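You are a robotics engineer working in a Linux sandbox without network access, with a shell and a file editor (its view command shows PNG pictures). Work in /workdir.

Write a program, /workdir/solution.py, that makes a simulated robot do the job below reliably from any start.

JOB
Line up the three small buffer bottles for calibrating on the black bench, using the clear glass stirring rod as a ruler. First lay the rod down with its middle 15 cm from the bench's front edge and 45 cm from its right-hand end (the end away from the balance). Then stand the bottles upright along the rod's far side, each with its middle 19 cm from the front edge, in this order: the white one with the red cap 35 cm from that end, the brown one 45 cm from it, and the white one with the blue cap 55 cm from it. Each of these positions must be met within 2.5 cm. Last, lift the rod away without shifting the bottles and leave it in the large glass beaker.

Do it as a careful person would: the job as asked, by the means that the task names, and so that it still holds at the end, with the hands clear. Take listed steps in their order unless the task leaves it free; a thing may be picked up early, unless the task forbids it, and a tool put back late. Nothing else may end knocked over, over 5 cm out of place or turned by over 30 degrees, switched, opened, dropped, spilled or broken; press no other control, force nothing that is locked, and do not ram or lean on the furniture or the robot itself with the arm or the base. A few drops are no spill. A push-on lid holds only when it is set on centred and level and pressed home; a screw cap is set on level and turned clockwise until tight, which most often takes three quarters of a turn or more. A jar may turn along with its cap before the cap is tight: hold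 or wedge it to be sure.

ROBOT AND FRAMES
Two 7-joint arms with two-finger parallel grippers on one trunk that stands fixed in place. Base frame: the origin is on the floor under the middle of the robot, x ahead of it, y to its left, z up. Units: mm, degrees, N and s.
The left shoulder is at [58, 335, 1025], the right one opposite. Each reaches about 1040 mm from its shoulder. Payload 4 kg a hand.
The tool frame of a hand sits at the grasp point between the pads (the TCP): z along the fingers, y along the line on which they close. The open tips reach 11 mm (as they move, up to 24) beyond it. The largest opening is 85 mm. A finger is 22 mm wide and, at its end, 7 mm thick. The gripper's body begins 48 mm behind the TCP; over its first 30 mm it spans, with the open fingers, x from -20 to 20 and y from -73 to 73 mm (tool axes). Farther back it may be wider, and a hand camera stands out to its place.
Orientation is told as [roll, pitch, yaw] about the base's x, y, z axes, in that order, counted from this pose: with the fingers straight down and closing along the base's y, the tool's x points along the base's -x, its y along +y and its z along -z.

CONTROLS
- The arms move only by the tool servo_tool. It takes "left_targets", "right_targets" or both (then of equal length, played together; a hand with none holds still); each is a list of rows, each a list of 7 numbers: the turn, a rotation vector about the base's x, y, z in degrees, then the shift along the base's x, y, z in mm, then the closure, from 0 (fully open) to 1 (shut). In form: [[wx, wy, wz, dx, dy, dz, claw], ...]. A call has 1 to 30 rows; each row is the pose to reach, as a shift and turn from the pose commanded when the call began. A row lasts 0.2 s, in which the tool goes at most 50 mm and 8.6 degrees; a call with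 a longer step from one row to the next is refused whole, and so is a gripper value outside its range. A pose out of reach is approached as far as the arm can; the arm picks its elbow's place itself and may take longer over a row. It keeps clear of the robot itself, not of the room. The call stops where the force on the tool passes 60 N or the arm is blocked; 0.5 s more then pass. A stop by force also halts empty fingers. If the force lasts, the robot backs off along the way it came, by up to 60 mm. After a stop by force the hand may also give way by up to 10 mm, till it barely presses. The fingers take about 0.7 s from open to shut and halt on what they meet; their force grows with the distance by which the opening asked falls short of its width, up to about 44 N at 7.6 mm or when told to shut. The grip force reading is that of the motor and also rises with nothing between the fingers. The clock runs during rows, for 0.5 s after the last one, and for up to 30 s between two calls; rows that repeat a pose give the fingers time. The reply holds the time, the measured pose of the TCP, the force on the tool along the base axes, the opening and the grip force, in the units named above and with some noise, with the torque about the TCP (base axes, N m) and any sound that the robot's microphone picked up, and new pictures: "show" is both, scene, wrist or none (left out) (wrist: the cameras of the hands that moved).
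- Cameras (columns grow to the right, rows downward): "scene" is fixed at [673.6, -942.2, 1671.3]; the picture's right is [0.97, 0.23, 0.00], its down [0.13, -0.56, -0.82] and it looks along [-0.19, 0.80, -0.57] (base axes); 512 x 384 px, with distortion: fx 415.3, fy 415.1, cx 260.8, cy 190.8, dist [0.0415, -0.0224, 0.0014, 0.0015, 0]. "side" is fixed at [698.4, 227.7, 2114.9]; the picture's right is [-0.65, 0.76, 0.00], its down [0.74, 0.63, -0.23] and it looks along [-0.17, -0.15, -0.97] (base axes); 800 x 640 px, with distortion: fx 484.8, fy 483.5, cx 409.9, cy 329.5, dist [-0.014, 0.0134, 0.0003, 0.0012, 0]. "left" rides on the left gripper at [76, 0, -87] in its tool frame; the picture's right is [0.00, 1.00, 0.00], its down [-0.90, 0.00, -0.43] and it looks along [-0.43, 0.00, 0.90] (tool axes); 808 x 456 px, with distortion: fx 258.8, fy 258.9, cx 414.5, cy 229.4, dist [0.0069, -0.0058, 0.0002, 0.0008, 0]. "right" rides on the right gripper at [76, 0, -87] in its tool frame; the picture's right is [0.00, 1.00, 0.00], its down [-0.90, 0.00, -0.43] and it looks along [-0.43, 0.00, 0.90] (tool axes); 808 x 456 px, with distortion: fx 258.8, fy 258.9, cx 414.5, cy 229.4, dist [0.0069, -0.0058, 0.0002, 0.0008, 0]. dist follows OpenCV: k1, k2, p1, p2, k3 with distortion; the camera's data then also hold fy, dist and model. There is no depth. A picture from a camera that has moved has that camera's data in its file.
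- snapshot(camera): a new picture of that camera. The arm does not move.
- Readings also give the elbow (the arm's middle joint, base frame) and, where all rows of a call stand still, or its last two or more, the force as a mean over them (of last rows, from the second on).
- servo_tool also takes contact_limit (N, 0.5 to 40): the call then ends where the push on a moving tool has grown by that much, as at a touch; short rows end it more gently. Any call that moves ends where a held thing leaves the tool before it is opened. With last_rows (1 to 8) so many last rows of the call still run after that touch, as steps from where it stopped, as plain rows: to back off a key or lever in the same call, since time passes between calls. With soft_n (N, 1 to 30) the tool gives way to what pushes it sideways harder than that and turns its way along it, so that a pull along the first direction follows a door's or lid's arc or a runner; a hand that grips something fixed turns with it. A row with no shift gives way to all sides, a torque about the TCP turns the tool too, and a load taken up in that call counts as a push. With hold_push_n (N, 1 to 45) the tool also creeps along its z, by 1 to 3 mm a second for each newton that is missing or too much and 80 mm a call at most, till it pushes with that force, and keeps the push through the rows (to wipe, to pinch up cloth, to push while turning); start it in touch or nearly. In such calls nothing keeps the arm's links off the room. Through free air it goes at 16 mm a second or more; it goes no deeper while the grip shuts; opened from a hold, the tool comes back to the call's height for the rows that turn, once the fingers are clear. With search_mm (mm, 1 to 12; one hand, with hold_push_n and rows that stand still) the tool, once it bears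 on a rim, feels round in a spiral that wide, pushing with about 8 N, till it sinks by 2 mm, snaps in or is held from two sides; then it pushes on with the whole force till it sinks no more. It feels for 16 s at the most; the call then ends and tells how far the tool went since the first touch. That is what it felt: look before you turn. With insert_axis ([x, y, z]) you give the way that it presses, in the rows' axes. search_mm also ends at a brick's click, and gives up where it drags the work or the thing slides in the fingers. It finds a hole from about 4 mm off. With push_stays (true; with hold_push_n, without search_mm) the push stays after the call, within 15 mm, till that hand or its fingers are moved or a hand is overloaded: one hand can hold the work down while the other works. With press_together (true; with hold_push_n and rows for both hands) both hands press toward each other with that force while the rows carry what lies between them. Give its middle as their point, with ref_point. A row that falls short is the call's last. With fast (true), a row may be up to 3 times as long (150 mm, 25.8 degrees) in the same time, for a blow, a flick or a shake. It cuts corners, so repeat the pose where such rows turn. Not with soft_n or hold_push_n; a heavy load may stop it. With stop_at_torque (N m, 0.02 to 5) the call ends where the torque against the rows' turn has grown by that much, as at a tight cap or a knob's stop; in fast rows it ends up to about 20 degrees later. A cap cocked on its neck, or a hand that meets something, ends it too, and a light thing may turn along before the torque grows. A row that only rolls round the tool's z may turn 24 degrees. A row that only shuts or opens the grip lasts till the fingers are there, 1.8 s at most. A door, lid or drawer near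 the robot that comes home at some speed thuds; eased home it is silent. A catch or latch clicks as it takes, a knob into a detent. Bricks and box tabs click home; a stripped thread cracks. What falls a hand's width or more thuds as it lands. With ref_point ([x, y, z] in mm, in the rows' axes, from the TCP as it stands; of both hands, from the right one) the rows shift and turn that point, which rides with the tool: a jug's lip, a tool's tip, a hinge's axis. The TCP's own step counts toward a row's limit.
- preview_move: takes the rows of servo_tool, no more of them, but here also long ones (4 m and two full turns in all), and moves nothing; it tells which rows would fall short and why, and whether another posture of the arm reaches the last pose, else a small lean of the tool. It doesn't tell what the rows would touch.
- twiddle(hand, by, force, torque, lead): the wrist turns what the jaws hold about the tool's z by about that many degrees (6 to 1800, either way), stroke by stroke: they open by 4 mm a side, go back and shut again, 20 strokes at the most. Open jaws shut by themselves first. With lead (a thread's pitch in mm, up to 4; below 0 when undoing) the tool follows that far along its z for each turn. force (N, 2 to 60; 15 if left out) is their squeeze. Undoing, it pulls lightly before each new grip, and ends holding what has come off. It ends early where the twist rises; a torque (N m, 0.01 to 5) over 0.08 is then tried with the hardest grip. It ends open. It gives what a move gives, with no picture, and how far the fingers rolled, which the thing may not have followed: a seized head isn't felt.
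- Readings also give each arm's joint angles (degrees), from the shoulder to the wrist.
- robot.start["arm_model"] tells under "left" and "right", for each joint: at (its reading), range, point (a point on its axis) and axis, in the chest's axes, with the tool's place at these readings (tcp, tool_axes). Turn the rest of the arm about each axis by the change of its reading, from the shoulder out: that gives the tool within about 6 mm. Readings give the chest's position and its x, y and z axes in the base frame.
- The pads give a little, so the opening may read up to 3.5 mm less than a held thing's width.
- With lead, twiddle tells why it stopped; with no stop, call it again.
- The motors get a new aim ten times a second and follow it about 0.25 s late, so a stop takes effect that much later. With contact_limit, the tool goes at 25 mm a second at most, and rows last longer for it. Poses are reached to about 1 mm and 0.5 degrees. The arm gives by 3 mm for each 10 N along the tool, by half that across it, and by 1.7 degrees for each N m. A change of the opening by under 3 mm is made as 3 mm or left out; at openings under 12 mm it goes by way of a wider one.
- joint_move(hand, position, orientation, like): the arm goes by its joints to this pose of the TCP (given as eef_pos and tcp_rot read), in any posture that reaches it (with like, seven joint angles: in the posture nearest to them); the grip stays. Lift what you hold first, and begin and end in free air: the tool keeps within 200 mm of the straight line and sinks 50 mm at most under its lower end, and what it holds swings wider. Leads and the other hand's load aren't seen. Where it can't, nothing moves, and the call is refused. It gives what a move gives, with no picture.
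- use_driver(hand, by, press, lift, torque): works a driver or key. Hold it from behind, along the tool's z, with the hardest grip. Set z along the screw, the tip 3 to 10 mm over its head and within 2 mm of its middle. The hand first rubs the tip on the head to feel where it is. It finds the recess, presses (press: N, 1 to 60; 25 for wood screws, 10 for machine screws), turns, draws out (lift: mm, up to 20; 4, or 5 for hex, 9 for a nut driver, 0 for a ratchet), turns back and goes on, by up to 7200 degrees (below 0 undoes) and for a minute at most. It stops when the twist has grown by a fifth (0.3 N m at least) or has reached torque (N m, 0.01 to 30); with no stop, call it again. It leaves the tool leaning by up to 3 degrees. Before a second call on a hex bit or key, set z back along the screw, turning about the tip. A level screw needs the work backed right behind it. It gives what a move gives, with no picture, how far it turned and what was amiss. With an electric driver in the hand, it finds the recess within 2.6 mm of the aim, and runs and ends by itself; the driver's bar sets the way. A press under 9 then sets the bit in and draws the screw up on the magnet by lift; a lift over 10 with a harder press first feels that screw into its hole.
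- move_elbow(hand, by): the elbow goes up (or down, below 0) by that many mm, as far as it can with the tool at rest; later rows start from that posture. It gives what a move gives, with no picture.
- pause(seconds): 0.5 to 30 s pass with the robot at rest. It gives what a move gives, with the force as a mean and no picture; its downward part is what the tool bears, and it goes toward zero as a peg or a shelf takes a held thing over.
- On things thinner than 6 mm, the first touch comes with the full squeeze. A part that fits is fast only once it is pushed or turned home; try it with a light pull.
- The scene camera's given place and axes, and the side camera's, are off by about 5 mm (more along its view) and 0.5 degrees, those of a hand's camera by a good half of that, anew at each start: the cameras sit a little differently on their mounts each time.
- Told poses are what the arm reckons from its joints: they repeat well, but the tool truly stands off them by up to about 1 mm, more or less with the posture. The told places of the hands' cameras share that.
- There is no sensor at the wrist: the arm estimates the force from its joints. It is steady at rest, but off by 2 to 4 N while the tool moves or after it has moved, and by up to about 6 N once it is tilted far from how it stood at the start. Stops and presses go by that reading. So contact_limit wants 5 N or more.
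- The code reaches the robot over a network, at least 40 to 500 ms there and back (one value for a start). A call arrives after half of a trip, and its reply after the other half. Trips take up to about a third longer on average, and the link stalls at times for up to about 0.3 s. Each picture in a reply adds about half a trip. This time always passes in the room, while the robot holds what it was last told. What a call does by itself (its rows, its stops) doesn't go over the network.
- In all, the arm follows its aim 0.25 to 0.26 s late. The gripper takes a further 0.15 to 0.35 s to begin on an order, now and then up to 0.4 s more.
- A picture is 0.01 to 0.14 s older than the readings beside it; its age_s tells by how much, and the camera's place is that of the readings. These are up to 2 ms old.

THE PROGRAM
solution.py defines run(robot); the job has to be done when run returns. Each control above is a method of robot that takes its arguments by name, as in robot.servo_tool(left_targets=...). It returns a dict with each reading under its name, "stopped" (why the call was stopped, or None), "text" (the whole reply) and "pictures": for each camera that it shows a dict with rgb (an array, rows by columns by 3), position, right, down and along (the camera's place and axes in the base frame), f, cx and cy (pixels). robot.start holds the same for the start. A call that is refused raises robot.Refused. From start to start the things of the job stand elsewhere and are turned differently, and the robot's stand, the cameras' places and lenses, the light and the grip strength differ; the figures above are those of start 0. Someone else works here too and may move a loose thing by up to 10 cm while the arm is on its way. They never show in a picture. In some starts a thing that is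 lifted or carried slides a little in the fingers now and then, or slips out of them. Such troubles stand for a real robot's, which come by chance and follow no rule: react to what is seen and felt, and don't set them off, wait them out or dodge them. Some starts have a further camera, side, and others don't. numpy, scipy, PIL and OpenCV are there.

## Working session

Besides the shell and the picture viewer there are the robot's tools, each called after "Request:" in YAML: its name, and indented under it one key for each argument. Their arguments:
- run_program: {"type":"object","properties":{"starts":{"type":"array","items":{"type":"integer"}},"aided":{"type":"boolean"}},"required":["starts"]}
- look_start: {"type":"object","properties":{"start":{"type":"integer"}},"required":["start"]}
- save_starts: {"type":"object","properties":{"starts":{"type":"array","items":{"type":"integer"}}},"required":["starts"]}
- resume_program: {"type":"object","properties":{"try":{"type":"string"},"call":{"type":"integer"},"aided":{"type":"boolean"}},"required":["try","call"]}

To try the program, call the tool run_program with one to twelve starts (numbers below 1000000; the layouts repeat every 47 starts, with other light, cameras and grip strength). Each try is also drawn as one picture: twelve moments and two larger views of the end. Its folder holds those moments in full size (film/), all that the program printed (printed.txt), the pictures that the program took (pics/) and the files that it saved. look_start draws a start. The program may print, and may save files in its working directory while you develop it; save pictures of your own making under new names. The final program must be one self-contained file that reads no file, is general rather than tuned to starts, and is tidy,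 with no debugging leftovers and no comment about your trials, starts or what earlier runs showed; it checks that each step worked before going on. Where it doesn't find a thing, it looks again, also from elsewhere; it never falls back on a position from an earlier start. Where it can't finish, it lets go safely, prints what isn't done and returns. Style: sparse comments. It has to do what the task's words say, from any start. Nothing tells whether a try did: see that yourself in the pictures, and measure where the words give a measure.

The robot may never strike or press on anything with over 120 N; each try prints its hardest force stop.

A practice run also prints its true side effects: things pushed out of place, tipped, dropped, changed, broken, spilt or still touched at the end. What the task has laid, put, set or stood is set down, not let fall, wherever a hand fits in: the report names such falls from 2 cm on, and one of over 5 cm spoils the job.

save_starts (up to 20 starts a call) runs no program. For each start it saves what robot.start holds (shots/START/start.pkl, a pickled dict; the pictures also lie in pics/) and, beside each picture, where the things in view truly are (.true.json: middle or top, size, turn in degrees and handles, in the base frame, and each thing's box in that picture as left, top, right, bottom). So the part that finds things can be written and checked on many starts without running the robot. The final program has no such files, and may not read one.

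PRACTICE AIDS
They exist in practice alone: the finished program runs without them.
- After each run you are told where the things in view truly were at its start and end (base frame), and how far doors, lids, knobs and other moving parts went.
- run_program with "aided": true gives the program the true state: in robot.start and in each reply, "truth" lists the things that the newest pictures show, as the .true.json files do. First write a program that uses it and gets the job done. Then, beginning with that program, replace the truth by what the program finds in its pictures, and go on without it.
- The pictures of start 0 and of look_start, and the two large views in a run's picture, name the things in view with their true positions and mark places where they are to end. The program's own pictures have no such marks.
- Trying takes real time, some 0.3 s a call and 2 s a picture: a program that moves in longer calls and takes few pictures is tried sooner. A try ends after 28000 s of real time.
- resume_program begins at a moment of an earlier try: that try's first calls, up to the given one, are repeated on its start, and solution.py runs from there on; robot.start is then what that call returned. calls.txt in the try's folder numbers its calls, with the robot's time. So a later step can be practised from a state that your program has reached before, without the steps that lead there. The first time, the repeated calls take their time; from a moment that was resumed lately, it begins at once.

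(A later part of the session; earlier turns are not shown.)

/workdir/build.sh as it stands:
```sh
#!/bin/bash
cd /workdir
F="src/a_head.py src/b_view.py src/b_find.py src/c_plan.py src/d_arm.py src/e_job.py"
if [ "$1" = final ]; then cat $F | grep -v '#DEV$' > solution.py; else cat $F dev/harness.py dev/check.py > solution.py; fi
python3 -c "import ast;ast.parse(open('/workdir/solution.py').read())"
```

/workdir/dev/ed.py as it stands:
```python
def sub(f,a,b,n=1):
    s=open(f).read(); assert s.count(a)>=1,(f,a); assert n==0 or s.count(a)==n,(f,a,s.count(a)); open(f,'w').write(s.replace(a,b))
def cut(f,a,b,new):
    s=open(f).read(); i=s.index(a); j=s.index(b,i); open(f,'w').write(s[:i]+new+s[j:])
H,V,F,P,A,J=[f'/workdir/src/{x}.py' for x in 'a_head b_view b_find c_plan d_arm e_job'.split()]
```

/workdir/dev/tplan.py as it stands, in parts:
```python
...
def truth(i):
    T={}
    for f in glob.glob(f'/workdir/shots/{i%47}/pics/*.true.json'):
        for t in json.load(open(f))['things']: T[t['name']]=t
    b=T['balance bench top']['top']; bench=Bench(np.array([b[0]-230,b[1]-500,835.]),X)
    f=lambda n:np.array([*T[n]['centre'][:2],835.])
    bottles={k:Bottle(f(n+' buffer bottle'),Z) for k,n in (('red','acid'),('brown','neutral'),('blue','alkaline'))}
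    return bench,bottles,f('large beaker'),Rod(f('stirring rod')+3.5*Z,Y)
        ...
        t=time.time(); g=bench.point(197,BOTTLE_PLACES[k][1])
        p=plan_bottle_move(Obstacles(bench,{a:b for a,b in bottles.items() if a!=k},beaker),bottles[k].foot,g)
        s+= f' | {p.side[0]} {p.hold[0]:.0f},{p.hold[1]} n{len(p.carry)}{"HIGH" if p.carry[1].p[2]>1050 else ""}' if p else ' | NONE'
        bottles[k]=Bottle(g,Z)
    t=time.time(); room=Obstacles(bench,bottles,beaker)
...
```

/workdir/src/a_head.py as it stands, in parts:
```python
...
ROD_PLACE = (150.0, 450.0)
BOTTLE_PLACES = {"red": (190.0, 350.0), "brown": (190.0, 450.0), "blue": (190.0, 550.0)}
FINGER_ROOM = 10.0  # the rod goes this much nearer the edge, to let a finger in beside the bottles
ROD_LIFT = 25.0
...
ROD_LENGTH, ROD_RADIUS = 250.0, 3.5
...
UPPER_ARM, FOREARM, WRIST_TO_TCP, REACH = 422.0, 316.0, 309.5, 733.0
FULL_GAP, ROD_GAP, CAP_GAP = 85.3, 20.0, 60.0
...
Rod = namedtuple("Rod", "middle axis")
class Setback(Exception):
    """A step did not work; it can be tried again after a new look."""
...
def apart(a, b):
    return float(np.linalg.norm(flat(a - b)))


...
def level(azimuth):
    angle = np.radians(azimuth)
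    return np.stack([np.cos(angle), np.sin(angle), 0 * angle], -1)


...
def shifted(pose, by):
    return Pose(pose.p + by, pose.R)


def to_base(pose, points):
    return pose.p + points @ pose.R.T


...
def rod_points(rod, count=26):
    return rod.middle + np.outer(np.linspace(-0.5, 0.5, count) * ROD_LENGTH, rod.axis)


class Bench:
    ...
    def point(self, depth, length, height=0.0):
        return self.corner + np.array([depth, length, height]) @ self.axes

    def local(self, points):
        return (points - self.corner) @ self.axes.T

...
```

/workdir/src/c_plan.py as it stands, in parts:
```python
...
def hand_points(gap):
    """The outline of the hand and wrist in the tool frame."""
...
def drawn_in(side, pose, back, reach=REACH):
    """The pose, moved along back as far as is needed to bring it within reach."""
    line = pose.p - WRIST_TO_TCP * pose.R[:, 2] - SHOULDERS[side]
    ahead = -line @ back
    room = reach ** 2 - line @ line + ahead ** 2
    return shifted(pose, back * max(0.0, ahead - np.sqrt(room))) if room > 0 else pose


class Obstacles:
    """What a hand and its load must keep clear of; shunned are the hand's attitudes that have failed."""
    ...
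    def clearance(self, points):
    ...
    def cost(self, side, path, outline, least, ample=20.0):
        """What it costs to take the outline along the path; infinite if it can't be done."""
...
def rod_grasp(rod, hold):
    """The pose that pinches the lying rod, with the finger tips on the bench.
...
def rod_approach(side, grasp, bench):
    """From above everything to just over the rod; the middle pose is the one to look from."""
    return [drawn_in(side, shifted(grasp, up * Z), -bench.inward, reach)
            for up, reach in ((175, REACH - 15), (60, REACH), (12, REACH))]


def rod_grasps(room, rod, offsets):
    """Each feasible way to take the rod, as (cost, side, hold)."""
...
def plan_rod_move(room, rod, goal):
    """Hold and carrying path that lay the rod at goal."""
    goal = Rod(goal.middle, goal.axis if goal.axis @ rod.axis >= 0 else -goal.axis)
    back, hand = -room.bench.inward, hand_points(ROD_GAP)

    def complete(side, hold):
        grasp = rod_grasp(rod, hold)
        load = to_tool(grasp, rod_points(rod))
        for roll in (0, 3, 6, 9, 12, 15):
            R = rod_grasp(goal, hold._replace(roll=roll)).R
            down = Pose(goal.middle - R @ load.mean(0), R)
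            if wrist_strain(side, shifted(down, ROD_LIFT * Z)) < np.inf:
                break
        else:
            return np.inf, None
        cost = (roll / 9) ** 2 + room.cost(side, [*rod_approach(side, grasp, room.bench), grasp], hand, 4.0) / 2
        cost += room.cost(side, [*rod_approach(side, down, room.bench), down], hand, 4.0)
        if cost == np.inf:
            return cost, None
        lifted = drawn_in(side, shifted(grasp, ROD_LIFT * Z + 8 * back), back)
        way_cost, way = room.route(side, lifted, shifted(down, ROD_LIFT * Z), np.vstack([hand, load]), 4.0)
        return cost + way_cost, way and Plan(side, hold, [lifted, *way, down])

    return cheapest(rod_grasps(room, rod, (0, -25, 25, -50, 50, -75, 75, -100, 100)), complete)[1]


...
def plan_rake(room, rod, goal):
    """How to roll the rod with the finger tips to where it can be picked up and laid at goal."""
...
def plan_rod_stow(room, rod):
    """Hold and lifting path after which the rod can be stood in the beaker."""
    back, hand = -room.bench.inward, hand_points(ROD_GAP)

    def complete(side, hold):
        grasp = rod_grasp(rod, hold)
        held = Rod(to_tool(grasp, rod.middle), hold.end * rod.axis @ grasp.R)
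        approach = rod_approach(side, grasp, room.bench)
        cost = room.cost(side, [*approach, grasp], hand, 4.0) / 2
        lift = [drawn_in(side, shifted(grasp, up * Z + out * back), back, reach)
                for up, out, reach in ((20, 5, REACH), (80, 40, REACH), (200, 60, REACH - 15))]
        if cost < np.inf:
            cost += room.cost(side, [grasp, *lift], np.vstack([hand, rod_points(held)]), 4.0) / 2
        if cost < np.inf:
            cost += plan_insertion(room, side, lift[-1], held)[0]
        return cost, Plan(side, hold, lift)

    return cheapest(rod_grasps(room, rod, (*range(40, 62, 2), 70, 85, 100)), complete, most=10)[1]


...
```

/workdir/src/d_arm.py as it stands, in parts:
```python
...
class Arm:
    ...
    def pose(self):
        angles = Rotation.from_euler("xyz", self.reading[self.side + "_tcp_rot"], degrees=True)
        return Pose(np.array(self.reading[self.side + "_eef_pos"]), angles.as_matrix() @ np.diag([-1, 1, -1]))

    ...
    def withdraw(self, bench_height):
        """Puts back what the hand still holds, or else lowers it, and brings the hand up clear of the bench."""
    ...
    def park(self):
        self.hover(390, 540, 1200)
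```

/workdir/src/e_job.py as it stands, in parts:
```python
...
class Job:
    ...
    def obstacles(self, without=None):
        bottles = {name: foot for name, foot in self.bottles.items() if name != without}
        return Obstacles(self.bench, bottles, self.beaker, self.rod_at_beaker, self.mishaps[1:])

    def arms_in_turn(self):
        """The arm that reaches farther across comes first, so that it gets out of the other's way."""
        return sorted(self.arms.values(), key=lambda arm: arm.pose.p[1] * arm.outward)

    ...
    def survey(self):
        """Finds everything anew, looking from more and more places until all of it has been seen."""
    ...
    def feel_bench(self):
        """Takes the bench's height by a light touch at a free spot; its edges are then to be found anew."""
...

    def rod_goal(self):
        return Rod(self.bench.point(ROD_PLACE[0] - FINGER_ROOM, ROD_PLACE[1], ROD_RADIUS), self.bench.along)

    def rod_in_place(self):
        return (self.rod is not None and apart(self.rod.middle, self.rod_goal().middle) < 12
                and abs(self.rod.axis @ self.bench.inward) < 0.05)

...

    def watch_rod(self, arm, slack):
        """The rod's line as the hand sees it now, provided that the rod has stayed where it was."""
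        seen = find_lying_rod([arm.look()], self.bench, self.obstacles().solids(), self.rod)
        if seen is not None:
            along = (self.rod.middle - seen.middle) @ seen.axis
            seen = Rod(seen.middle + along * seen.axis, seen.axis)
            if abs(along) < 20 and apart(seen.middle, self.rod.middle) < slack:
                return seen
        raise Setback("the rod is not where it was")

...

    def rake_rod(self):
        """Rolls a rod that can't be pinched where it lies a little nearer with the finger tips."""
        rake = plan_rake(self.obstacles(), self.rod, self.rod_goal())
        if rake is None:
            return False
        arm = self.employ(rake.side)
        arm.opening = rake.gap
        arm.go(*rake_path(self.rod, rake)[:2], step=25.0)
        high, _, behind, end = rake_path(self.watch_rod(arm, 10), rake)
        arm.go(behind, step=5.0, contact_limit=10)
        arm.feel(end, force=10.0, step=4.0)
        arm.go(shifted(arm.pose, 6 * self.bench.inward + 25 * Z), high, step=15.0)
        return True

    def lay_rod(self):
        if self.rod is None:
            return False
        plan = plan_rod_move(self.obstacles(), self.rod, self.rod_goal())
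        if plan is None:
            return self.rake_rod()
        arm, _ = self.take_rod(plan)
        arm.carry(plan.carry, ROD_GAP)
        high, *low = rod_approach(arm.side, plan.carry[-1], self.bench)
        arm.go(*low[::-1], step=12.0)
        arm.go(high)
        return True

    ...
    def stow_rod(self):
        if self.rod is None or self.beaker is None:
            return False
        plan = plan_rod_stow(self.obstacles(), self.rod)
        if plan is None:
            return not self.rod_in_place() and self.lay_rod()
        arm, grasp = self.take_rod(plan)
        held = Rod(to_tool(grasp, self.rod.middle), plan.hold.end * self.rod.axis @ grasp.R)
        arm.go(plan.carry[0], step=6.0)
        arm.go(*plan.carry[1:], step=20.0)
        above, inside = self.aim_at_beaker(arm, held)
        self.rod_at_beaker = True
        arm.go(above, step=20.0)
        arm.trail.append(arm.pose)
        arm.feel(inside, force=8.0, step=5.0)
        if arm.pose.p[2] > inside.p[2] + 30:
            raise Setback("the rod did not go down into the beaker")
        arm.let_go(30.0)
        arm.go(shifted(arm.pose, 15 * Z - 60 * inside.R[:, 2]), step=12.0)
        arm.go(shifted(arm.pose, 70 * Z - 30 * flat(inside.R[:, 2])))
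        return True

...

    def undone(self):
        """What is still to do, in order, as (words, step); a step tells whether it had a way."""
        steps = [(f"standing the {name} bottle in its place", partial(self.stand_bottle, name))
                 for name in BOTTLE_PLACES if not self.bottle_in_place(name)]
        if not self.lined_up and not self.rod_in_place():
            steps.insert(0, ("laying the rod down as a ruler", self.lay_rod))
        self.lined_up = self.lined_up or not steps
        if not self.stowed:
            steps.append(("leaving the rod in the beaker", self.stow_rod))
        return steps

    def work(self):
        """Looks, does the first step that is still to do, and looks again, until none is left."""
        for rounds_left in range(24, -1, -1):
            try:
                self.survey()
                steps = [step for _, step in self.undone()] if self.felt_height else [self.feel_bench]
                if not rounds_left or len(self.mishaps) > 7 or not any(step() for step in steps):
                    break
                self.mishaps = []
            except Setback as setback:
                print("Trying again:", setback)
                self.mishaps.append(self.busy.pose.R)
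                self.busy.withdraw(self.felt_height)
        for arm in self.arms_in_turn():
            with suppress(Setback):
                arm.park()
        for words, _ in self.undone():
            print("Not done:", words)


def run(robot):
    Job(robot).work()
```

Request:
run_program:
  starts: [67,72,73,78,80,81,82,83,84,85,86,87]
  aided: true

```text
start 67: the program ran to its end; ended at 310 s after 142 calls; force stops 0; side effects: none; picture: runs/017_start67/film.png
truly, at the start (base frame, mm): stirring rod middle [712.0, -163.0, 838.0], turned 90.0 degrees; balance bench top top [760.0, 100.0, 835.0], turned 0.0 degrees; acid buffer bottle middle [840.0, -141.0, 900.0], turned -91.0 degrees; neutral buffer bottle middle [860.0, -50.0, 900.0], turned 0.0 degrees; alkaline buffer bottle middle [835.0, 139.0, 900.0], turned 62.0 degrees; large beaker middle [823.0, 333.0, 908.0], turned -28.0 degrees
truly, at the end (base frame, mm): stirring rod middle [839.0, 317.0, 943.0], turned 134.0 degrees; balance bench top top [760.0, 100.0, 835.0], turned 0.0 degrees; acid buffer bottle middle [724.0, -49.0, 900.0], turned -82.0 degrees; neutral buffer bottle middle [725.0, 50.0, 900.0], turned -5.0 degrees; alkaline buffer bottle middle [721.0, 151.0, 900.0], turned 61.0 degrees; large beaker middle [823.0, 333.0, 908.0], turned -28.0 degrees; bench balance tare key middle [703.0, 621.0, 939.0], slid to -0.0 (shut 0.0, open 2.0)
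truly, parts that move: bench balance tare key slides from 0 (shut) to 2 (open) mm: -0 at the start, -0 to -0 on the way, -0 at the end; spares drawer slides from 0 (shut) to 350 (open) mm: 0 at the start, 0 to 0 on the way, 0 at the end
Trying again: the rod is not where it was

start 72: the program ran to its end; ended at 289 s after 127 calls; force stops 0; side effects: none; picture: runs/017_start72/film.png
truly, at the start (base frame, mm): stirring rod middle [727.0, -212.0, 838.0], turned 90.0 degrees; balance bench top top [760.0, 50.0, 835.0], turned 0.0 degrees; acid buffer bottle middle [850.0, -250.0, 900.0], turned 0.0 degrees; neutral buffer bottle middle [858.0, -84.0, 900.0], turned 166.0 degrees; alkaline buffer bottle middle [878.0, 211.0, 900.0], turned 179.0 degrees; large beaker middle [649.0, 264.0, 908.0], turned 12.0 degrees
truly, at the end (base frame, mm): stirring rod middle [657.0, 285.0, 943.0], turned 73.0 degrees; balance bench top top [760.0, 50.0, 835.0], turned 0.0 degrees; acid buffer bottle middle [729.0, -97.0, 900.0], turned 14.0 degrees; neutral buffer bottle middle [729.0, 3.0, 900.0], turned 178.0 degrees; alkaline buffer bottle middle [729.0, 102.0, 900.0], turned 169.0 degrees; large beaker middle [649.0, 264.0, 908.0], turned 11.0 degrees; bench balance tare key middle [703.0, 571.0, 939.0], slid to -0.0 (shut 0.0, open 2.0)
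truly, parts that move: bench balance tare key slides from 0 (shut) to 2 (open) mm: -0 at the start, -0 to -0 on the way, -0 at the end; spares drawer slides from 0 (shut) to 350 (open) mm: 0 at the start, 0 to 0 on the way, 0 at the end

start 73: the program ran to its end; ended at 295 s after 146 calls; force stops 0; side effects: none; picture: runs/017_start73/film.png
truly, at the start (base frame, mm): stirring rod middle [768.0, -221.0, 838.0], turned 90.0 degrees; balance bench top top [760.0, 100.0, 835.0], turned 0.0 degrees; acid buffer bottle middle [859.0, -246.0, 900.0], turned 52.0 degrees; neutral buffer bottle middle [860.0, -126.0, 900.0], turned -88.0 degrees; alkaline buffer bottle middle [859.0, 182.0, 900.0], turned -97.0 degrees; large beaker middle [631.0, 320.0, 908.0], turned -109.0 degrees
truly, at the end (base frame, mm): stirring rod middle [640.0, 341.0, 943.0], turned 73.0 degrees; balance bench top top [760.0, 100.0, 835.0], turned 0.0 degrees; acid buffer bottle middle [728.0, -51.0, 900.0], turned 69.0 degrees; neutral buffer bottle middle [728.0, 48.0, 900.0], turned -87.0 degrees; alkaline buffer bottle middle [728.0, 148.0, 900.0], turned -102.0 degrees; large beaker middle [631.0, 320.0, 908.0], turned -109.0 degrees; bench balance tare key middle [703.0, 621.0, 939.0], slid to -0.0 (shut 0.0, open 2.0)
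truly, parts that move: bench balance tare key slides from 0 (shut) to 2 (open) mm: -0 at the start, -0 to -0 on the way, -0 at the end; spares drawer slides from 0 (shut) to 350 (open) mm: 0 at the start, 0 to 0 on the way, 0 at the end
Trying again: stopped in row 8 (left hand): the held thing left the tool; the commanded pose is now the measured one

start 78: the program ran to its end; ended at 343 s after 144 calls; force stops 0; side effects: none; picture: runs/017_start78/film.png
truly, at the start (base frame, mm): stirring rod middle [752.0, -301.0, 838.0], turned 90.0 degrees; balance bench top top [760.0, 0.0, 835.0], turned 0.0 degrees; acid buffer bottle middle [850.0, -300.0, 900.0], turned 0.0 degrees; neutral buffer bottle middle [847.0, -222.0, 900.0], turned -83.0 degrees; alkaline buffer bottle middle [852.0, 24.0, 900.0], turned 2.0 degrees; large beaker middle [676.0, 194.0, 908.0], turned -116.0 degrees
truly, at the end (base frame, mm): stirring rod middle [681.0, 215.0, 943.0], turned 75.0 degrees; balance bench top top [760.0, 0.0, 835.0], turned 0.0 degrees; acid buffer bottle middle [728.0, -147.0, 900.0], turned 13.0 degrees; neutral buffer bottle middle [725.0, -48.0, 900.0], turned -77.0 degrees; alkaline buffer bottle middle [728.0, 53.0, 900.0], turned -8.0 degrees; large beaker middle [676.0, 194.0, 908.0], turned -116.0 degrees; bench balance tare key middle [703.0, 521.0, 939.0], slid to -0.0 (shut 0.0, open 2.0)
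truly, parts that move: bench balance tare key slides from 0 (shut) to 2 (open) mm: -0 at the start, -0 to -0 on the way, -0 at the end; spares drawer slides from 0 (shut) to 350 (open) mm: 0 at the start, 0 to 0 on the way, 0 at the end
Trying again: stopped in row 12 (right hand): the held thing left the tool; the commanded pose is now the measured one

start 80: the program ran to its end; ended at 323 s after 132 calls; force stops 0; side effects: none; picture: runs/017_start80/film.png
truly, at the start (base frame, mm): stirring rod middle [669.0, -212.0, 838.0], turned 90.0 degrees; balance bench top top [760.0, 50.0, 835.0], turned 0.0 degrees; acid buffer bottle middle [858.0, -232.0, 900.0], turned -98.0 degrees; neutral buffer bottle middle [872.0, -103.0, 900.0], turned 78.0 degrees; alkaline buffer bottle middle [836.0, 108.0, 900.0], turned -30.0 degrees; large beaker middle [584.0, 285.0, 908.0], turned -86.0 degrees
truly, at the end (base frame, mm): stirring rod middle [580.0, 307.0, 943.0], turned 94.0 degrees; balance bench top top [760.0, 50.0, 835.0], turned 0.0 degrees; acid buffer bottle middle [730.0, -97.0, 900.0], turned -86.0 degrees; neutral buffer bottle middle [728.0, 4.0, 900.0], turned 89.0 degrees; alkaline buffer bottle middle [722.0, 103.0, 900.0], turned -33.0 degrees; large beaker middle [584.0, 285.0, 908.0], turned -86.0 degrees; bench balance tare key middle [703.0, 571.0, 939.0], slid to -0.0 (shut 0.0, open 2.0)
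truly, parts that move: bench balance tare key slides from 0 (shut) to 2 (open) mm: -0 at the start, -0 to -0 on the way, -0 at the end; spares drawer slides from 0 (shut) to 350 (open) mm: 0 at the start, 0 to 0 on the way, 0 at the end

start 81: the program ran to its end; ended at 256 s after 128 calls; force stops 0; side effects: none; picture: runs/017_start81/film.png
truly, at the start (base frame, mm): stirring rod middle [809.0, -290.0, 838.0], turned 90.0 degrees; balance bench top top [760.0, 0.0, 835.0], turned 0.0 degrees; acid buffer bottle middle [869.0, -245.0, 900.0], turned -76.0 degrees; neutral buffer bottle middle [860.0, -150.0, 900.0], turned 0.0 degrees; alkaline buffer bottle middle [840.0, 100.0, 900.0], turned 0.0 degrees; large beaker middle [631.0, 218.0, 908.0], turned 11.0 degrees
truly, at the end (base frame, mm): stirring rod middle [629.0, 240.0, 943.0], turned 94.0 degrees; balance bench top top [760.0, 0.0, 835.0], turned 0.0 degrees; acid buffer bottle middle [724.0, -153.0, 900.0], turned -68.0 degrees; neutral buffer bottle middle [724.0, -54.0, 900.0], turned 9.0 degrees; alkaline buffer bottle middle [723.0, 48.0, 900.0], turned -7.0 degrees; large beaker middle [631.0, 218.0, 908.0], turned 11.0 degrees; bench balance tare key middle [703.0, 521.0, 939.0], slid to -0.0 (shut 0.0, open 2.0)
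truly, parts that move: bench balance tare key slides from 0 (shut) to 2 (open) mm: -0 at the start, -0 to -0 on the way, -0 at the end

start 82: the program ran to its end; ended at 280 s after 142 calls; force stops 0; side effects: none; picture: runs/017_start82/film.png
truly, at the start (base frame, mm): stirring rod middle [789.0, -200.0, 838.0], turned 90.0 degrees; balance bench top top [760.0, 50.0, 835.0], turned 0.0 degrees; acid buffer bottle middle [845.0, -182.0, 900.0], turned 108.0 degrees; neutral buffer bottle middle [860.0, -100.0, 900.0], turned 0.0 degrees; alkaline buffer bottle middle [823.0, 208.0, 900.0], turned -120.0 degrees; large beaker middle [789.0, 360.0, 908.0], turned 26.0 degrees
truly, at the end (base frame, mm): stirring rod middle [804.0, 377.0, 943.0], turned 57.0 degrees; balance bench top top [760.0, 50.0, 835.0], turned 0.0 degrees; acid buffer bottle middle [722.0, -102.0, 900.0], turned 117.0 degrees; neutral buffer bottle middle [722.0, -3.0, 900.0], turned 10.0 degrees; alkaline buffer bottle middle [722.0, 102.0, 900.0], turned -130.0 degrees; large beaker middle [789.0, 360.0, 908.0], turned 26.0 degrees; bench balance tare key middle [703.0, 571.0, 939.0], slid to -0.0 (shut 0.0, open 2.0)
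truly, parts that move: bench balance tare key slides from 0 (shut) to 2 (open) mm: -0 at the start, -0 to -0 on the way, -0 at the end; spares drawer slides from 0 (shut) to 350 (open) mm: 0 at the start, 0 to 0 on the way, 0 at the end
Trying again: the rod is not where it was

start 83: the program ran to its end; ended at 261 s after 129 calls; force stops 0; side effects: none; picture: runs/017_start83/film.png
truly, at the start (base frame, mm): stirring rod middle [843.0, -174.0, 838.0], turned 90.0 degrees; balance bench top top [810.0, 100.0, 835.0], turned 0.0 degrees; acid buffer bottle middle [913.0, -185.0, 900.0], turned -55.0 degrees; neutral buffer bottle middle [905.0, -70.0, 900.0], turned 12.0 degrees; alkaline buffer bottle middle [895.0, 141.0, 900.0], turned 43.0 degrees; large beaker middle [876.0, 312.0, 908.0], turned -7.0 degrees
truly, at the end (base frame, mm): stirring rod middle [898.0, 320.0, 943.0], turned 26.0 degrees; balance bench top top [810.0, 100.0, 835.0], turned 0.0 degrees; acid buffer bottle middle [777.0, -48.0, 900.0], turned -58.0 degrees; neutral buffer bottle middle [777.0, 53.0, 900.0], turned 9.0 degrees; alkaline buffer bottle middle [777.0, 153.0, 900.0], turned 11.0 degrees; large beaker middle [876.0, 312.0, 908.0], turned -7.0 degrees
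truly, parts that move: bench balance tare key slides from 0 (shut) to 2 (open) mm: -0 at the start, -0 to -0 on the way, -0 at the end; spares drawer slides from 0 (shut) to 350 (open) mm: 0 at the start, 0 to 0 on the way, 0 at the end

start 84: the program ran to its end; ended at 253 s after 125 calls; force stops 0; side effects: none; picture: runs/017_start84/film.png
truly, at the start (base frame, mm): stirring rod middle [742.0, -216.0, 838.0], turned 90.0 degrees; balance bench top top [760.0, 50.0, 835.0], turned 0.0 degrees; acid buffer bottle middle [867.0, -258.0, 900.0], turned -15.0 degrees; neutral buffer bottle middle [881.0, -110.0, 900.0], turned -158.0 degrees; alkaline buffer bottle middle [846.0, 37.0, 900.0], turned 113.0 degrees; large beaker middle [838.0, 428.0, 908.0], turned 165.0 degrees
truly, at the end (base frame, mm): stirring rod middle [850.0, 447.0, 943.0], turned 61.0 degrees; balance bench top top [760.0, 50.0, 835.0], turned 0.0 degrees; acid buffer bottle middle [725.0, -100.0, 900.0], turned -1.0 degrees; neutral buffer bottle middle [727.0, -1.0, 900.0], turned -161.0 degrees; alkaline buffer bottle middle [726.0, 99.0, 900.0], turned 136.0 degrees; large beaker middle [838.0, 428.0, 908.0], turned 165.0 degrees; bench balance tare key middle [703.0, 571.0, 939.0], slid to -0.0 (shut 0.0, open 2.0)
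truly, parts that move: bench balance tare key slides from 0 (shut) to 2 (open) mm: -0 at the start, -0 to -0 on the way, -0 at the end; spares drawer slides from 0 (shut) to 350 (open) mm: 0 at the start, 0 to 0 on the way, 0 at the end

start 85: the program ran to its end; ended at 262 s after 126 calls; force stops 0; side effects: none; picture: runs/017_start85/film.png
truly, at the start (base frame, mm): stirring rod middle [721.0, -165.0, 838.0], turned 90.0 degrees; balance bench top top [760.0, 100.0, 835.0], turned 0.0 degrees; acid buffer bottle middle [834.0, -131.0, 900.0], turned 178.0 degrees; neutral buffer bottle middle [860.0, -50.0, 900.0], turned 0.0 degrees; alkaline buffer bottle middle [829.0, 227.0, 900.0], turned -65.0 degrees; large beaker middle [865.0, 380.0, 908.0], turned -94.0 degrees
truly, at the end (base frame, mm): stirring rod middle [881.0, 365.0, 943.0], turned 135.0 degrees; balance bench top top [760.0, 100.0, 835.0], turned 0.0 degrees; acid buffer bottle middle [730.0, -43.0, 900.0], turned -174.0 degrees; neutral buffer bottle middle [730.0, 57.0, 900.0], turned -4.0 degrees; alkaline buffer bottle middle [725.0, 159.0, 900.0], turned -71.0 degrees; large beaker middle [865.0, 380.0, 908.0], turned -94.0 degrees; bench balance tare key middle [703.0, 621.0, 939.0], slid to -0.0 (shut 0.0, open 2.0)
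truly, parts that move: bench balance tare key slides from 0 (shut) to 2 (open) mm: -0 at the start, -0 to -0 on the way, -0 at the end; spares drawer slides from 0 (shut) to 350 (open) mm: 0 at the start, 0 to 0 on the way, 0 at the end

start 86: the program ran to its end; ended at 292 s after 146 calls; force stops 0; side effects: none; picture: runs/017_start86/film.png
truly, at the start (base frame, mm): stirring rod middle [721.0, -121.0, 838.0], turned 90.0 degrees; balance bench top top [810.0, 100.0, 835.0], turned 0.0 degrees; acid buffer bottle middle [912.0, -155.0, 900.0], turned 32.0 degrees; neutral buffer bottle middle [910.0, -50.0, 900.0], turned 0.0 degrees; alkaline buffer bottle middle [889.0, 281.0, 900.0], turned 170.0 degrees; large beaker middle [772.0, 456.0, 908.0], turned -176.0 degrees
truly, at the end (base frame, mm): stirring rod middle [781.0, 477.0, 943.0], turned 63.0 degrees; balance bench top top [810.0, 100.0, 835.0], turned 0.0 degrees; acid buffer bottle middle [772.0, -48.0, 900.0], turned 27.0 degrees; neutral buffer bottle middle [774.0, 54.0, 900.0], turned -5.0 degrees; alkaline buffer bottle middle [777.0, 155.0, 900.0], turned 160.0 degrees; large beaker middle [772.0, 456.0, 908.0], turned -176.0 degrees
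truly, parts that move: bench balance tare key slides from 0 (shut) to 2 (open) mm: -0 at the start, -0 to -0 on the way, -0 at the end; spares drawer slides from 0 (shut) to 350 (open) mm: 0 at the start, 0 to 0 on the way, 0 at the end; weighing drawer slides from 0 (shut) to 350 (open) mm: 0 at the start, 0 to 0 on the way, 0 at the end

start 87: the program ran to its end; ended at 263 s after 129 calls; force stops 0; side effects: none; picture: runs/017_start87/film.png
truly, at the start (base frame, mm): stirring rod middle [680.0, -270.0, 838.0], turned 90.0 degrees; balance bench top top [760.0, 0.0, 835.0], turned 0.0 degrees; acid buffer bottle middle [850.0, -315.0, 900.0], turned 57.0 degrees; neutral buffer bottle middle [860.0, -150.0, 900.0], turned 0.0 degrees; alkaline buffer bottle middle [838.0, 167.0, 900.0], turned 54.0 degrees; large beaker middle [617.0, 209.0, 908.0], turned -162.0 degrees
truly, at the end (base frame, mm): stirring rod middle [615.0, 231.0, 943.0], turned 90.0 degrees; balance bench top top [760.0, 0.0, 835.0], turned 0.0 degrees; acid buffer bottle middle [722.0, -153.0, 900.0], turned 71.0 degrees; neutral buffer bottle middle [724.0, -53.0, 900.0], turned 10.0 degrees; alkaline buffer bottle middle [728.0, 48.0, 900.0], turned 43.0 degrees; large beaker middle [617.0, 209.0, 908.0], turned -162.0 degrees; bench balance tare key middle [703.0, 521.0, 939.0], slid to -0.0 (shut 0.0, open 2.0)
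truly, parts that move: bench balance tare key slides from 0 (shut) to 2 (open) mm: -0 at the start, -0 to -0 on the way, -0 at the end; spares drawer slides from 0 (shut) to 350 (open) mm: 0 at the start, 0 to 0 on the way, 0 at the end
```

```bash
cd /workdir; python3 dev/slides.py '017*' | cut -c1-170; for r in runs/017*; do grep -B2 'SETBACK' $r/log.txt | grep '#' | cut -c1-110 | sed "s|^|${r:5} |"; done; grep -c rake_rod runs/017*/log.txt | grep -v ':0'; grep -h '~ \(red\|brown\|blue\)' runs/017*/log.txt | awk '{print $(NF-2)}' | sort -n | uniq -c; grep '~ beaker' runs/01[67]*/log.txt
```

```text
017_start67 call 106 rod moved [-28. -75.   1.] to [648. -25. 839.] tilt 147.0 gap 20.1 ['take_rod', 'stow_rod']
017_start73 call 114 rod moved [-14.  35. -80.] to [623.  85. 839.] tilt 4.0 gap 0.0 ['stow_rod', '<genexpr>']
017_start78 call 69 brown moved [  2. 105. -32.] to [ 848. -116.  900.] tilt 0.0 gap 0.0 ['carry', 'stand_bottle']
017_start82 call 106 rod moved [-64.  64.   1.] to [612.  65. 839.] tilt 54.0 gap 20.0 ['take_rod', 'stow_rod']
017_start67       # rod 1 err [-1.1 40.5] 89.8 | rod/0.03
017_start67       # SETBACK the rod is not where it was | 
017_start73       # SETBACK stopped in row 8 (left hand): the held thing left the tool; the commanded pose is now the meas
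017_start78       # SETBACK stopped in row 12 (right hand): the held thing left the tool; the commanded pose is now the me
017_start82       # rod 1 err [ -4.1 -29.9] 90.0 | rod/0.05
017_start82       # SETBACK the rod is not where it was | 
     77 0
     73 1
```

```bash
cd /workdir; sed -i 's/Bottle(f(n+. buffer bottle.),Z)/f(n+" buffer bottle")/; s/bottles\[k\]\.foot/bottles[k]/; s/bottles\[k\]=Bottle(g,Z)/bottles[k]=g/' dev/tplan.py; cat > dev/tmoved.py <<'E'
import sys; sys.path.insert(0,'/workdir/dev')
from tplan import *
from multiprocessing import Pool
def one(seed):
    rng=np.random.default_rng(seed); i=seed%47
    bench,bottles,beaker,rod=truth(i); goal=Rod(bench.point(147,450,3.5),Y); stage=(seed//47)%2
    if stage: bottles={k:bench.point(197,BOTTLE_PLACES[k][1]) for k in bottles}; rod=goal
    room=Obstacles(bench,bottles,beaker)
    while True:
        d=rng.uniform(45,100)*level(rng.uniform(0,360)); r=Rod(rod.middle+d,Y)
        if room.clearance(rod_points(r))>4.5: break
    through=min(room.clearance(rod_points(Rod(rod.middle+s*d,Y))) for s in np.linspace(0,1,12))<3.5
    t=time.time()
    if stage and plan_rod_stow(room,r): res='stow'
    elif plan_rod_move(room,r,goal): res='move'
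    else:
        k=plan_rake(room,r,goal); res='rake' if k else 'NONE'
        if k: res+=' '+str(tuple(k))
    return stage,i,np.round(d[:2]),np.round(r.middle[:2]),through,res,round(time.time()-t,1)
if __name__=='__main__':
    res=Pool(2).map(one,range(int(sys.argv[1]),int(sys.argv[2])),chunksize=2)
    for st in (0,1):
        print(st,{k:sum(r[0]==st and r[5].startswith(k) for r in res) for k in ('stow','move','rake','NONE')}, 'max t',max(r[6] for r in res if r[0]==st))
    for r in res:
        if r[5][:4] in('rake','NONE') or (r[0] and r[5]=='move'): print(*r)
E
time timeout 570 python3 dev/tmoved.py 0 282
```

```text
0 {'stow': 0, 'move': 141, 'rake': 0, 'NONE': 0} max t 0.3
1 {'stow': 118, 'move': 0, 'rake': 7, 'NONE': 16} max t 3.1
1 4 [10. 58.] [687.  58.] False NONE 0.6
1 6 [ -9. -45.] [668. -95.] False rake ('left', 0, 0, 12, 40) 1.9
1 9 [84.  9.] [761.   9.] True NONE 0.4
1 25 [91.  4.] [768.   4.] True NONE 0.4
1 29 [89. -8.] [766.  -8.] True NONE 0.4
1 32 [86. 42.] [763.  -8.] True NONE 0.5
1 33 [85. 10.] [762.  10.] True NONE 0.4
1 34 [16. 67.] [693.  17.] False rake ('left', 0, -20, 40, 60) 2.8
1 0 [85. -1.] [762.  -1.] True NONE 0.4
1 3 [82. 32.] [759.  82.] True NONE 0.4
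1 15 [  2. -59.] [679. -59.] False rake ('left', 0, 0, 28, 40) 2.1
1 16 [ -9. -46.] [668. -96.] False rake ('left', 0, 0, 12, 40) 1.7
1 22 [88. 15.] [765.  15.] True NONE 0.4
1 25 [10. 83.] [687.  83.] False NONE 0.6
1 29 [ 85. -23.] [762. -23.] True NONE 0.4
1 37 [83. 25.] [760.  25.] True NONE 0.4
1 38 [ 89. -35.] [766.  15.] True NONE 0.4
1 2 [ 14. -55.] [691.  -5.] False rake ('left', 0, 0, 40, 60) 3.1
1 4 [ 2. 46.] [679.  46.] False rake ('right', 0, 0, 28, 40) 1.9
1 13 [-10. -80.] [717. -80.] False rake ('right', 0, 20, 12, 40) 2.3
1 14 [ 97. -10.] [774.  40.] True NONE 0.4
1 21 [84. -6.] [811.  -6.] True NONE 0.2
1 41 [84. 33.] [811.  33.] True NONE 0.3
real	1m4.315s
user	2m7.326s
sys	0m0.080s
```

```bash
cd /workdir; python3 - <<'E'
import sys; sys.path.insert(0,'/workdir/dev')
from ed import *
sub(P,'(0, -25, 25, -50, 50, -75, 75, -100, 100)','range(-100, 101, 10)')
sub(P,'''        lift = [drawn_in(side, shifted(grasp, up * Z + out * back), back, reach)
                for up, out, reach in ((20, 5, REACH), (80, 40, REACH), (200, 60, REACH - 15))]
''','''        lift = [drawn_in(side, shifted(grasp, up * Z + min(out, to_spare) * back), back, reach)
                for up, out, reach in ((20, 5, REACH), (80, 40, REACH), (200, 60, REACH - 15))]
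''')
sub(P,'''    """Hold and lifting path after which the rod can be stood in the beaker."""
    back, hand = -room.bench.inward, hand_points(ROD_GAP)
''','''    """Hold and lifting path after which the rod can be stood in the beaker."""
    back, hand = -room.bench.inward, hand_points(ROD_GAP)
    to_spare = max(0.0, room.bench.local(rod.middle)[0] - 85)  # the rod stays over the bench
''')
cut(J,'    def rod_goal(self):','    def watch_rod(','''    def rod_goal(self, nearer=FINGER_ROOM):
        return Rod(self.bench.point(ROD_PLACE[0] - nearer, ROD_PLACE[1], ROD_RADIUS), self.bench.along)

    def rod_lies_at(self, goal):
        return (self.rod is not None and apart(self.rod.middle, goal.middle) < 12
                and abs(self.rod.axis @ self.bench.inward) < 0.05)

    def bottles_to_stand(self):
        return [name for name, place in BOTTLE_PLACES.items()
                if name not in self.bottles or apart(self.bottles[name], self.bench.point(*place)) > 8]

    def ruler_wanted(self):
        return not self.lined_up and (self.rod is None or not self.rod_lies_at(self.rod_goal()))

''')
sub(J,'def rake_rod(self):','def rake_rod(self, goal):')
sub(J,'plan_rake(self.obstacles(), self.rod, self.rod_goal())','plan_rake(self.obstacles(), self.rod, goal)')
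sub(J,'''    def lay_rod(self):
        if self.rod is None:
            return False
        plan = plan_rod_move(self.obstacles(), self.rod, self.rod_goal())
        if plan is None:
            return self.rake_rod()
''','''    def lay_rod(self, goal):
        if self.rod is None or self.rod_lies_at(goal):
            return False
        plan = plan_rod_move(self.obstacles(), self.rod, goal)
        if plan is None:
            return self.rake_rod(goal)
''')
sub(J,'return not self.rod_in_place() and self.lay_rod()','return self.lay_rod(self.rod_goal(nearer=50))')
sub(J,'''        return (self.rod is not None and apart(self.rod.middle, goal.middle) < 12
                and abs(self.rod.axis @ self.bench.inward) < 0.05)
''','''        return apart(self.rod.middle, goal.middle) < 12 and abs(self.rod.axis @ self.bench.inward) < 0.05
''')
cut(J,'    def undone(self):','def run(robot):','''    def undone(self):
        """What is still to do, in order."""
        bottles = [f"standing the {name} bottle in its place" for name in self.bottles_to_stand()]
        self.lined_up = self.lined_up or not bottles
        return (["laying the rod down as a ruler"] * self.ruler_wanted() + bottles
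                + ["leaving the rod in the beaker"] * (not self.stowed))

    def advance(self):
        """Takes the next step; tells whether there was a way to. A bottle that is hemmed in waits for the others."""
        if self.felt_height is None:
            return self.feel_bench()
        if self.ruler_wanted():
            return self.lay_rod(self.rod_goal())
        if self.bottles_to_stand():
            return any(map(self.stand_bottle, self.bottles_to_stand()))
        return self.stow_rod()

    def work(self):
        """Looks, takes a step and looks again, until all is seen to be done or nothing helps."""
        for rounds_left in range(24, -1, -1):
            try:
                self.survey()
                undone = self.undone()
                if not undone or not rounds_left or len(self.mishaps) > 7:
                    break
                if not self.advance():
                    raise Setback(f"no way was found of {undone[0]}")
                self.mishaps = []
            except Setback as setback:
                print("Trying again:", setback)
                self.mishaps.append(self.busy.pose.R)
                self.busy.withdraw(self.felt_height)
        for arm in self.arms_in_turn():
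            with suppress(Setback):
                arm.park()
        for words in self.undone():
            print("Not done:", words)


''')
sub('/workdir/dev/tmoved.py',"    if stage and plan_rod_stow(room,r): res='stow'\n","    if stage: goal=Rod(bench.point(107,450,3.5),Y)\n    if through: res='thru'\n    elif stage and plan_rod_stow(room,r): res='stow'\n")
E
./build.sh; awk 'length>120{print FILENAME": "FNR}' src/*.py; time timeout 570 python3 dev/tmoved.py 0 940
```

```text
0 {'stow': 0, 'move': 465, 'rake': 2, 'NONE': 0} max t 1.2
1 {'stow': 409, 'move': 14, 'rake': 5, 'NONE': 4} max t 3.1
1 4 [10. 58.] [687.  58.] False NONE 1.0
1 6 [ -9. -45.] [668. -95.] False move 1.6
1 34 [16. 67.] [693.  17.] False rake ('left', 0, -20, 40, 40) 3.0
1 15 [  2. -59.] [679. -59.] False move 1.7
1 16 [ -9. -46.] [668. -96.] False move 1.7
1 25 [10. 83.] [687.  83.] False NONE 1.1
1 2 [ 14. -55.] [691.  -5.] False move 1.6
1 4 [ 2. 46.] [679.  46.] False rake ('right', 0, 0, 28, 40) 2.9
1 13 [-10. -80.] [717. -80.] False move 2.1
1 8 [-12.  45.] [665.  95.] False move 2.0
1 2 [ -7. -50.] [670.   0.] False move 1.8
1 19 [-12.  49.] [665.  49.] False move 1.9
1 40 [-11.  90.] [666.  40.] False NONE 1.6
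1 3 [ 1. 59.] [678. 109.] False rake ('right', 0, 0, 28, 40) 2.7
1 6 [ 5. 46.] [682.  -4.] False rake ('left', 0, 0, 28, 40) 2.3
1 19 [ -0. -51.] [677. -51.] False move 1.7
1 28 [  1. -58.] [678. -58.] False move 1.5
1 38 [10. 45.] [687.  95.] False move 1.4
0 44 [19. 48.] [ 840. -113.] False rake ('right', 0, 0, 28, 40) 0.8
1 3 [17. 56.] [694. 106.] False NONE 3.1
1 28 [ 16. -45.] [693. -45.] False move 1.1
0 13 [ 9. 78.] [ 857. -119.] False rake ('right', 60, 0, 34, 40) 0.6
1 2 [-15.  47.] [662.  97.] False move 1.9
1 17 [-16. -58.] [711. -58.] False move 1.5
1 26 [ 6. 75.] [683. 125.] False rake ('right', 0, -20, 34, 40) 2.6
real	4m17.953s
user	8m30.732s
sys	0m0.207s
```

```bash
cd /workdir; cat > /tmp/b1.py <<'E'
import sys; sys.path.insert(0,'/workdir/dev')
from tplan import *
for i,xy in ((4,(687,58)),(25,(687,83)),(40,(666,40)),(3,(694,106))):
    bench,bottles,beaker,rod=truth(i); bottles={k:bench.point(197,BOTTLE_PLACES[k][1]) for k in bottles}
    room=Obstacles(bench,bottles,beaker); r=Rod(np.array([*xy,838.5]),Y)
    o=sorted([x for x in rod_grasps(room,r,range(-100,101,10)) if x[0]<np.inf],key=lambda x:x[0])
    print(i,beaker,[b[1] for b in bottles.values()],len(o),[(round(c,1),s[0],tuple(h)) for c,s,h in o[:6]])
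    goal=Rod(bench.point(107,450,3.5),Y)
    for c,s,h in o[:4]:
        g=rod_grasp(r,h); hand=hand_points(20.)
        print('   ',room.cost(s,[*rod_approach(s,g,bench),g],hand,4.0),[round(room.clearance(to_base(p,hand)),1) for p in [*rod_approach(s,g,bench),g]])
E
python3 /tmp/b1.py
```

```text
4 [632. 237. 835.] [np.float64(-100.0), np.float64(0.0), np.float64(100.0)] 10 [(np.float64(4.0), 'l', (-1, 10, 0, 3)), (np.float64(4.0), 'l', (1, -10, 0, 3)), (np.float64(4.3), 'l', (-1, 10, 0, 6)), (np.float64(4.3), 'r', (1, -10, 0, 6)), (np.float64(4.4), 'l', (1, -10, 0, 6)), (np.float64(4.5), 'r', (1, -10, 0, 8))]
    3.781573084353803 [np.float64(66.0), np.float64(6.0), np.float64(4.1), np.float64(4.1)]
    3.8666132356995457 [np.float64(66.0), np.float64(6.0), np.float64(4.1), np.float64(4.1)]
    3.508820180550643 [np.float64(57.2), np.float64(6.2), np.float64(4.7), np.float64(4.7)]
    3.508820180550643 [np.float64(97.2), np.float64(6.6), np.float64(4.7), np.float64(4.7)]
25 [649. 264. 835.] [np.float64(-100.0), np.float64(0.0), np.float64(100.0)] 4 [(np.float64(5.1), 'r', (1, -30, 0, 8)), (np.float64(5.5), 'r', (1, -30, 0, 10)), (np.float64(5.7), 'r', (-1, 30, 0, 8)), (np.float64(6.2), 'r', (-1, 30, 0, 10))]
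    3.6428018260866284 [np.float64(92.9), np.float64(6.1), np.float64(4.4), np.float64(4.4)]
    3.374994585845471 [np.float64(83.9), np.float64(7.2), np.float64(5.0), np.float64(5.0)]
    4.403207185470249 [np.float64(92.9), np.float64(6.1), np.float64(4.4), np.float64(4.4)]
    4.1283254517244465 [np.float64(83.9), np.float64(7.2), np.float64(5.0), np.float64(5.0)]
40 [617. 209. 835.] [np.float64(-150.0), np.float64(-50.0), np.float64(50.0)] 31 [(np.float64(2.3), 'l', (-1, 40, 0, 0)), (np.float64(2.3), 'r', (1, -40, 0, 0)), (np.float64(2.5), 'l', (-1, 40, 0, 3)), (np.float64(2.5), 'r', (1, -40, 0, 3)), (np.float64(2.6), 'l', (1, -40, 0, 0)), (np.float64(2.6), 'r', (-1, 40, 0, 0))]
    2.1447236413627433 [np.float64(97.7), np.float64(12.2), np.float64(8.0), np.float64(8.0)]
    2.1447236413627433 [np.float64(97.7), np.float64(12.2), np.float64(8.0), np.float64(8.0)]
    2.1559741975925855 [np.float64(85.6), np.float64(13.4), np.float64(8.0), np.float64(8.0)]
    2.1559741975925855 [np.float64(85.6), np.float64(13.4), np.float64(8.0), np.float64(8.0)]
3 [738. 332. 835.] [np.float64(-50.0), np.float64(50.0), np.float64(150.0)] 3 [(np.float64(4.9), 'l', (-1, -100, 0, 3)), (np.float64(5.0), 'l', (-1, -100, 0, 6)), (np.float64(5.2), 'l', (-1, -90, 12, 6))]
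    3.5073602675265327 [np.float64(53.1), np.float64(14.1), np.float64(5.5), np.float64(4.7)]
    3.077694939037978 [np.float64(54.2), np.float64(14.3), np.float64(11.1), np.float64(5.7)]
    2.5139045752712796 [np.float64(54.0), np.float64(10.3), np.float64(7.2), np.float64(7.1)]
```

```bash
cd /workdir; python3 - <<'E'
import sys; sys.path.insert(0,'/workdir/dev')
from ed import *
sub(P,'shifted(grasp, ROD_LIFT * Z + 8 * back), back)','shifted(grasp, ROD_LIFT * Z), back)')
E
cat > /tmp/b1.py <<'E'
import sys; sys.path.insert(0,'/workdir/dev')
from tplan import *
for i,xy in ((4,(687,58)),(25,(687,83)),(40,(666,40)),(3,(694,106))):
    bench,bottles,beaker,rod=truth(i); bottles={k:bench.point(197,BOTTLE_PLACES[k][1]) for k in bottles}
    room=Obstacles(bench,bottles,beaker); r=Rod(np.array([*xy,838.5]),Y)
    goal=Rod(bench.point(107,450,3.5),Y)
    p=plan_rod_move(room,r,goal); print(i,p and p[:2], plan_rake(room,r,goal))
    if not p:
        print([ (pull, plan_rod_move(room,Rod(r.middle-pull*X,Y),goal) is not None) for pull in (20,40,60)])
E
python3 /tmp/b1.py
```

```text
4 None None
[(20, True), (40, False), (60, False)]
25 None None
[(20, False), (40, False), (60, True)]
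40 ('left', RodHold(end=-1, offset=40, lean=0, roll=6)) None
3 None None
[(20, False), (40, True), (60, True)]
```

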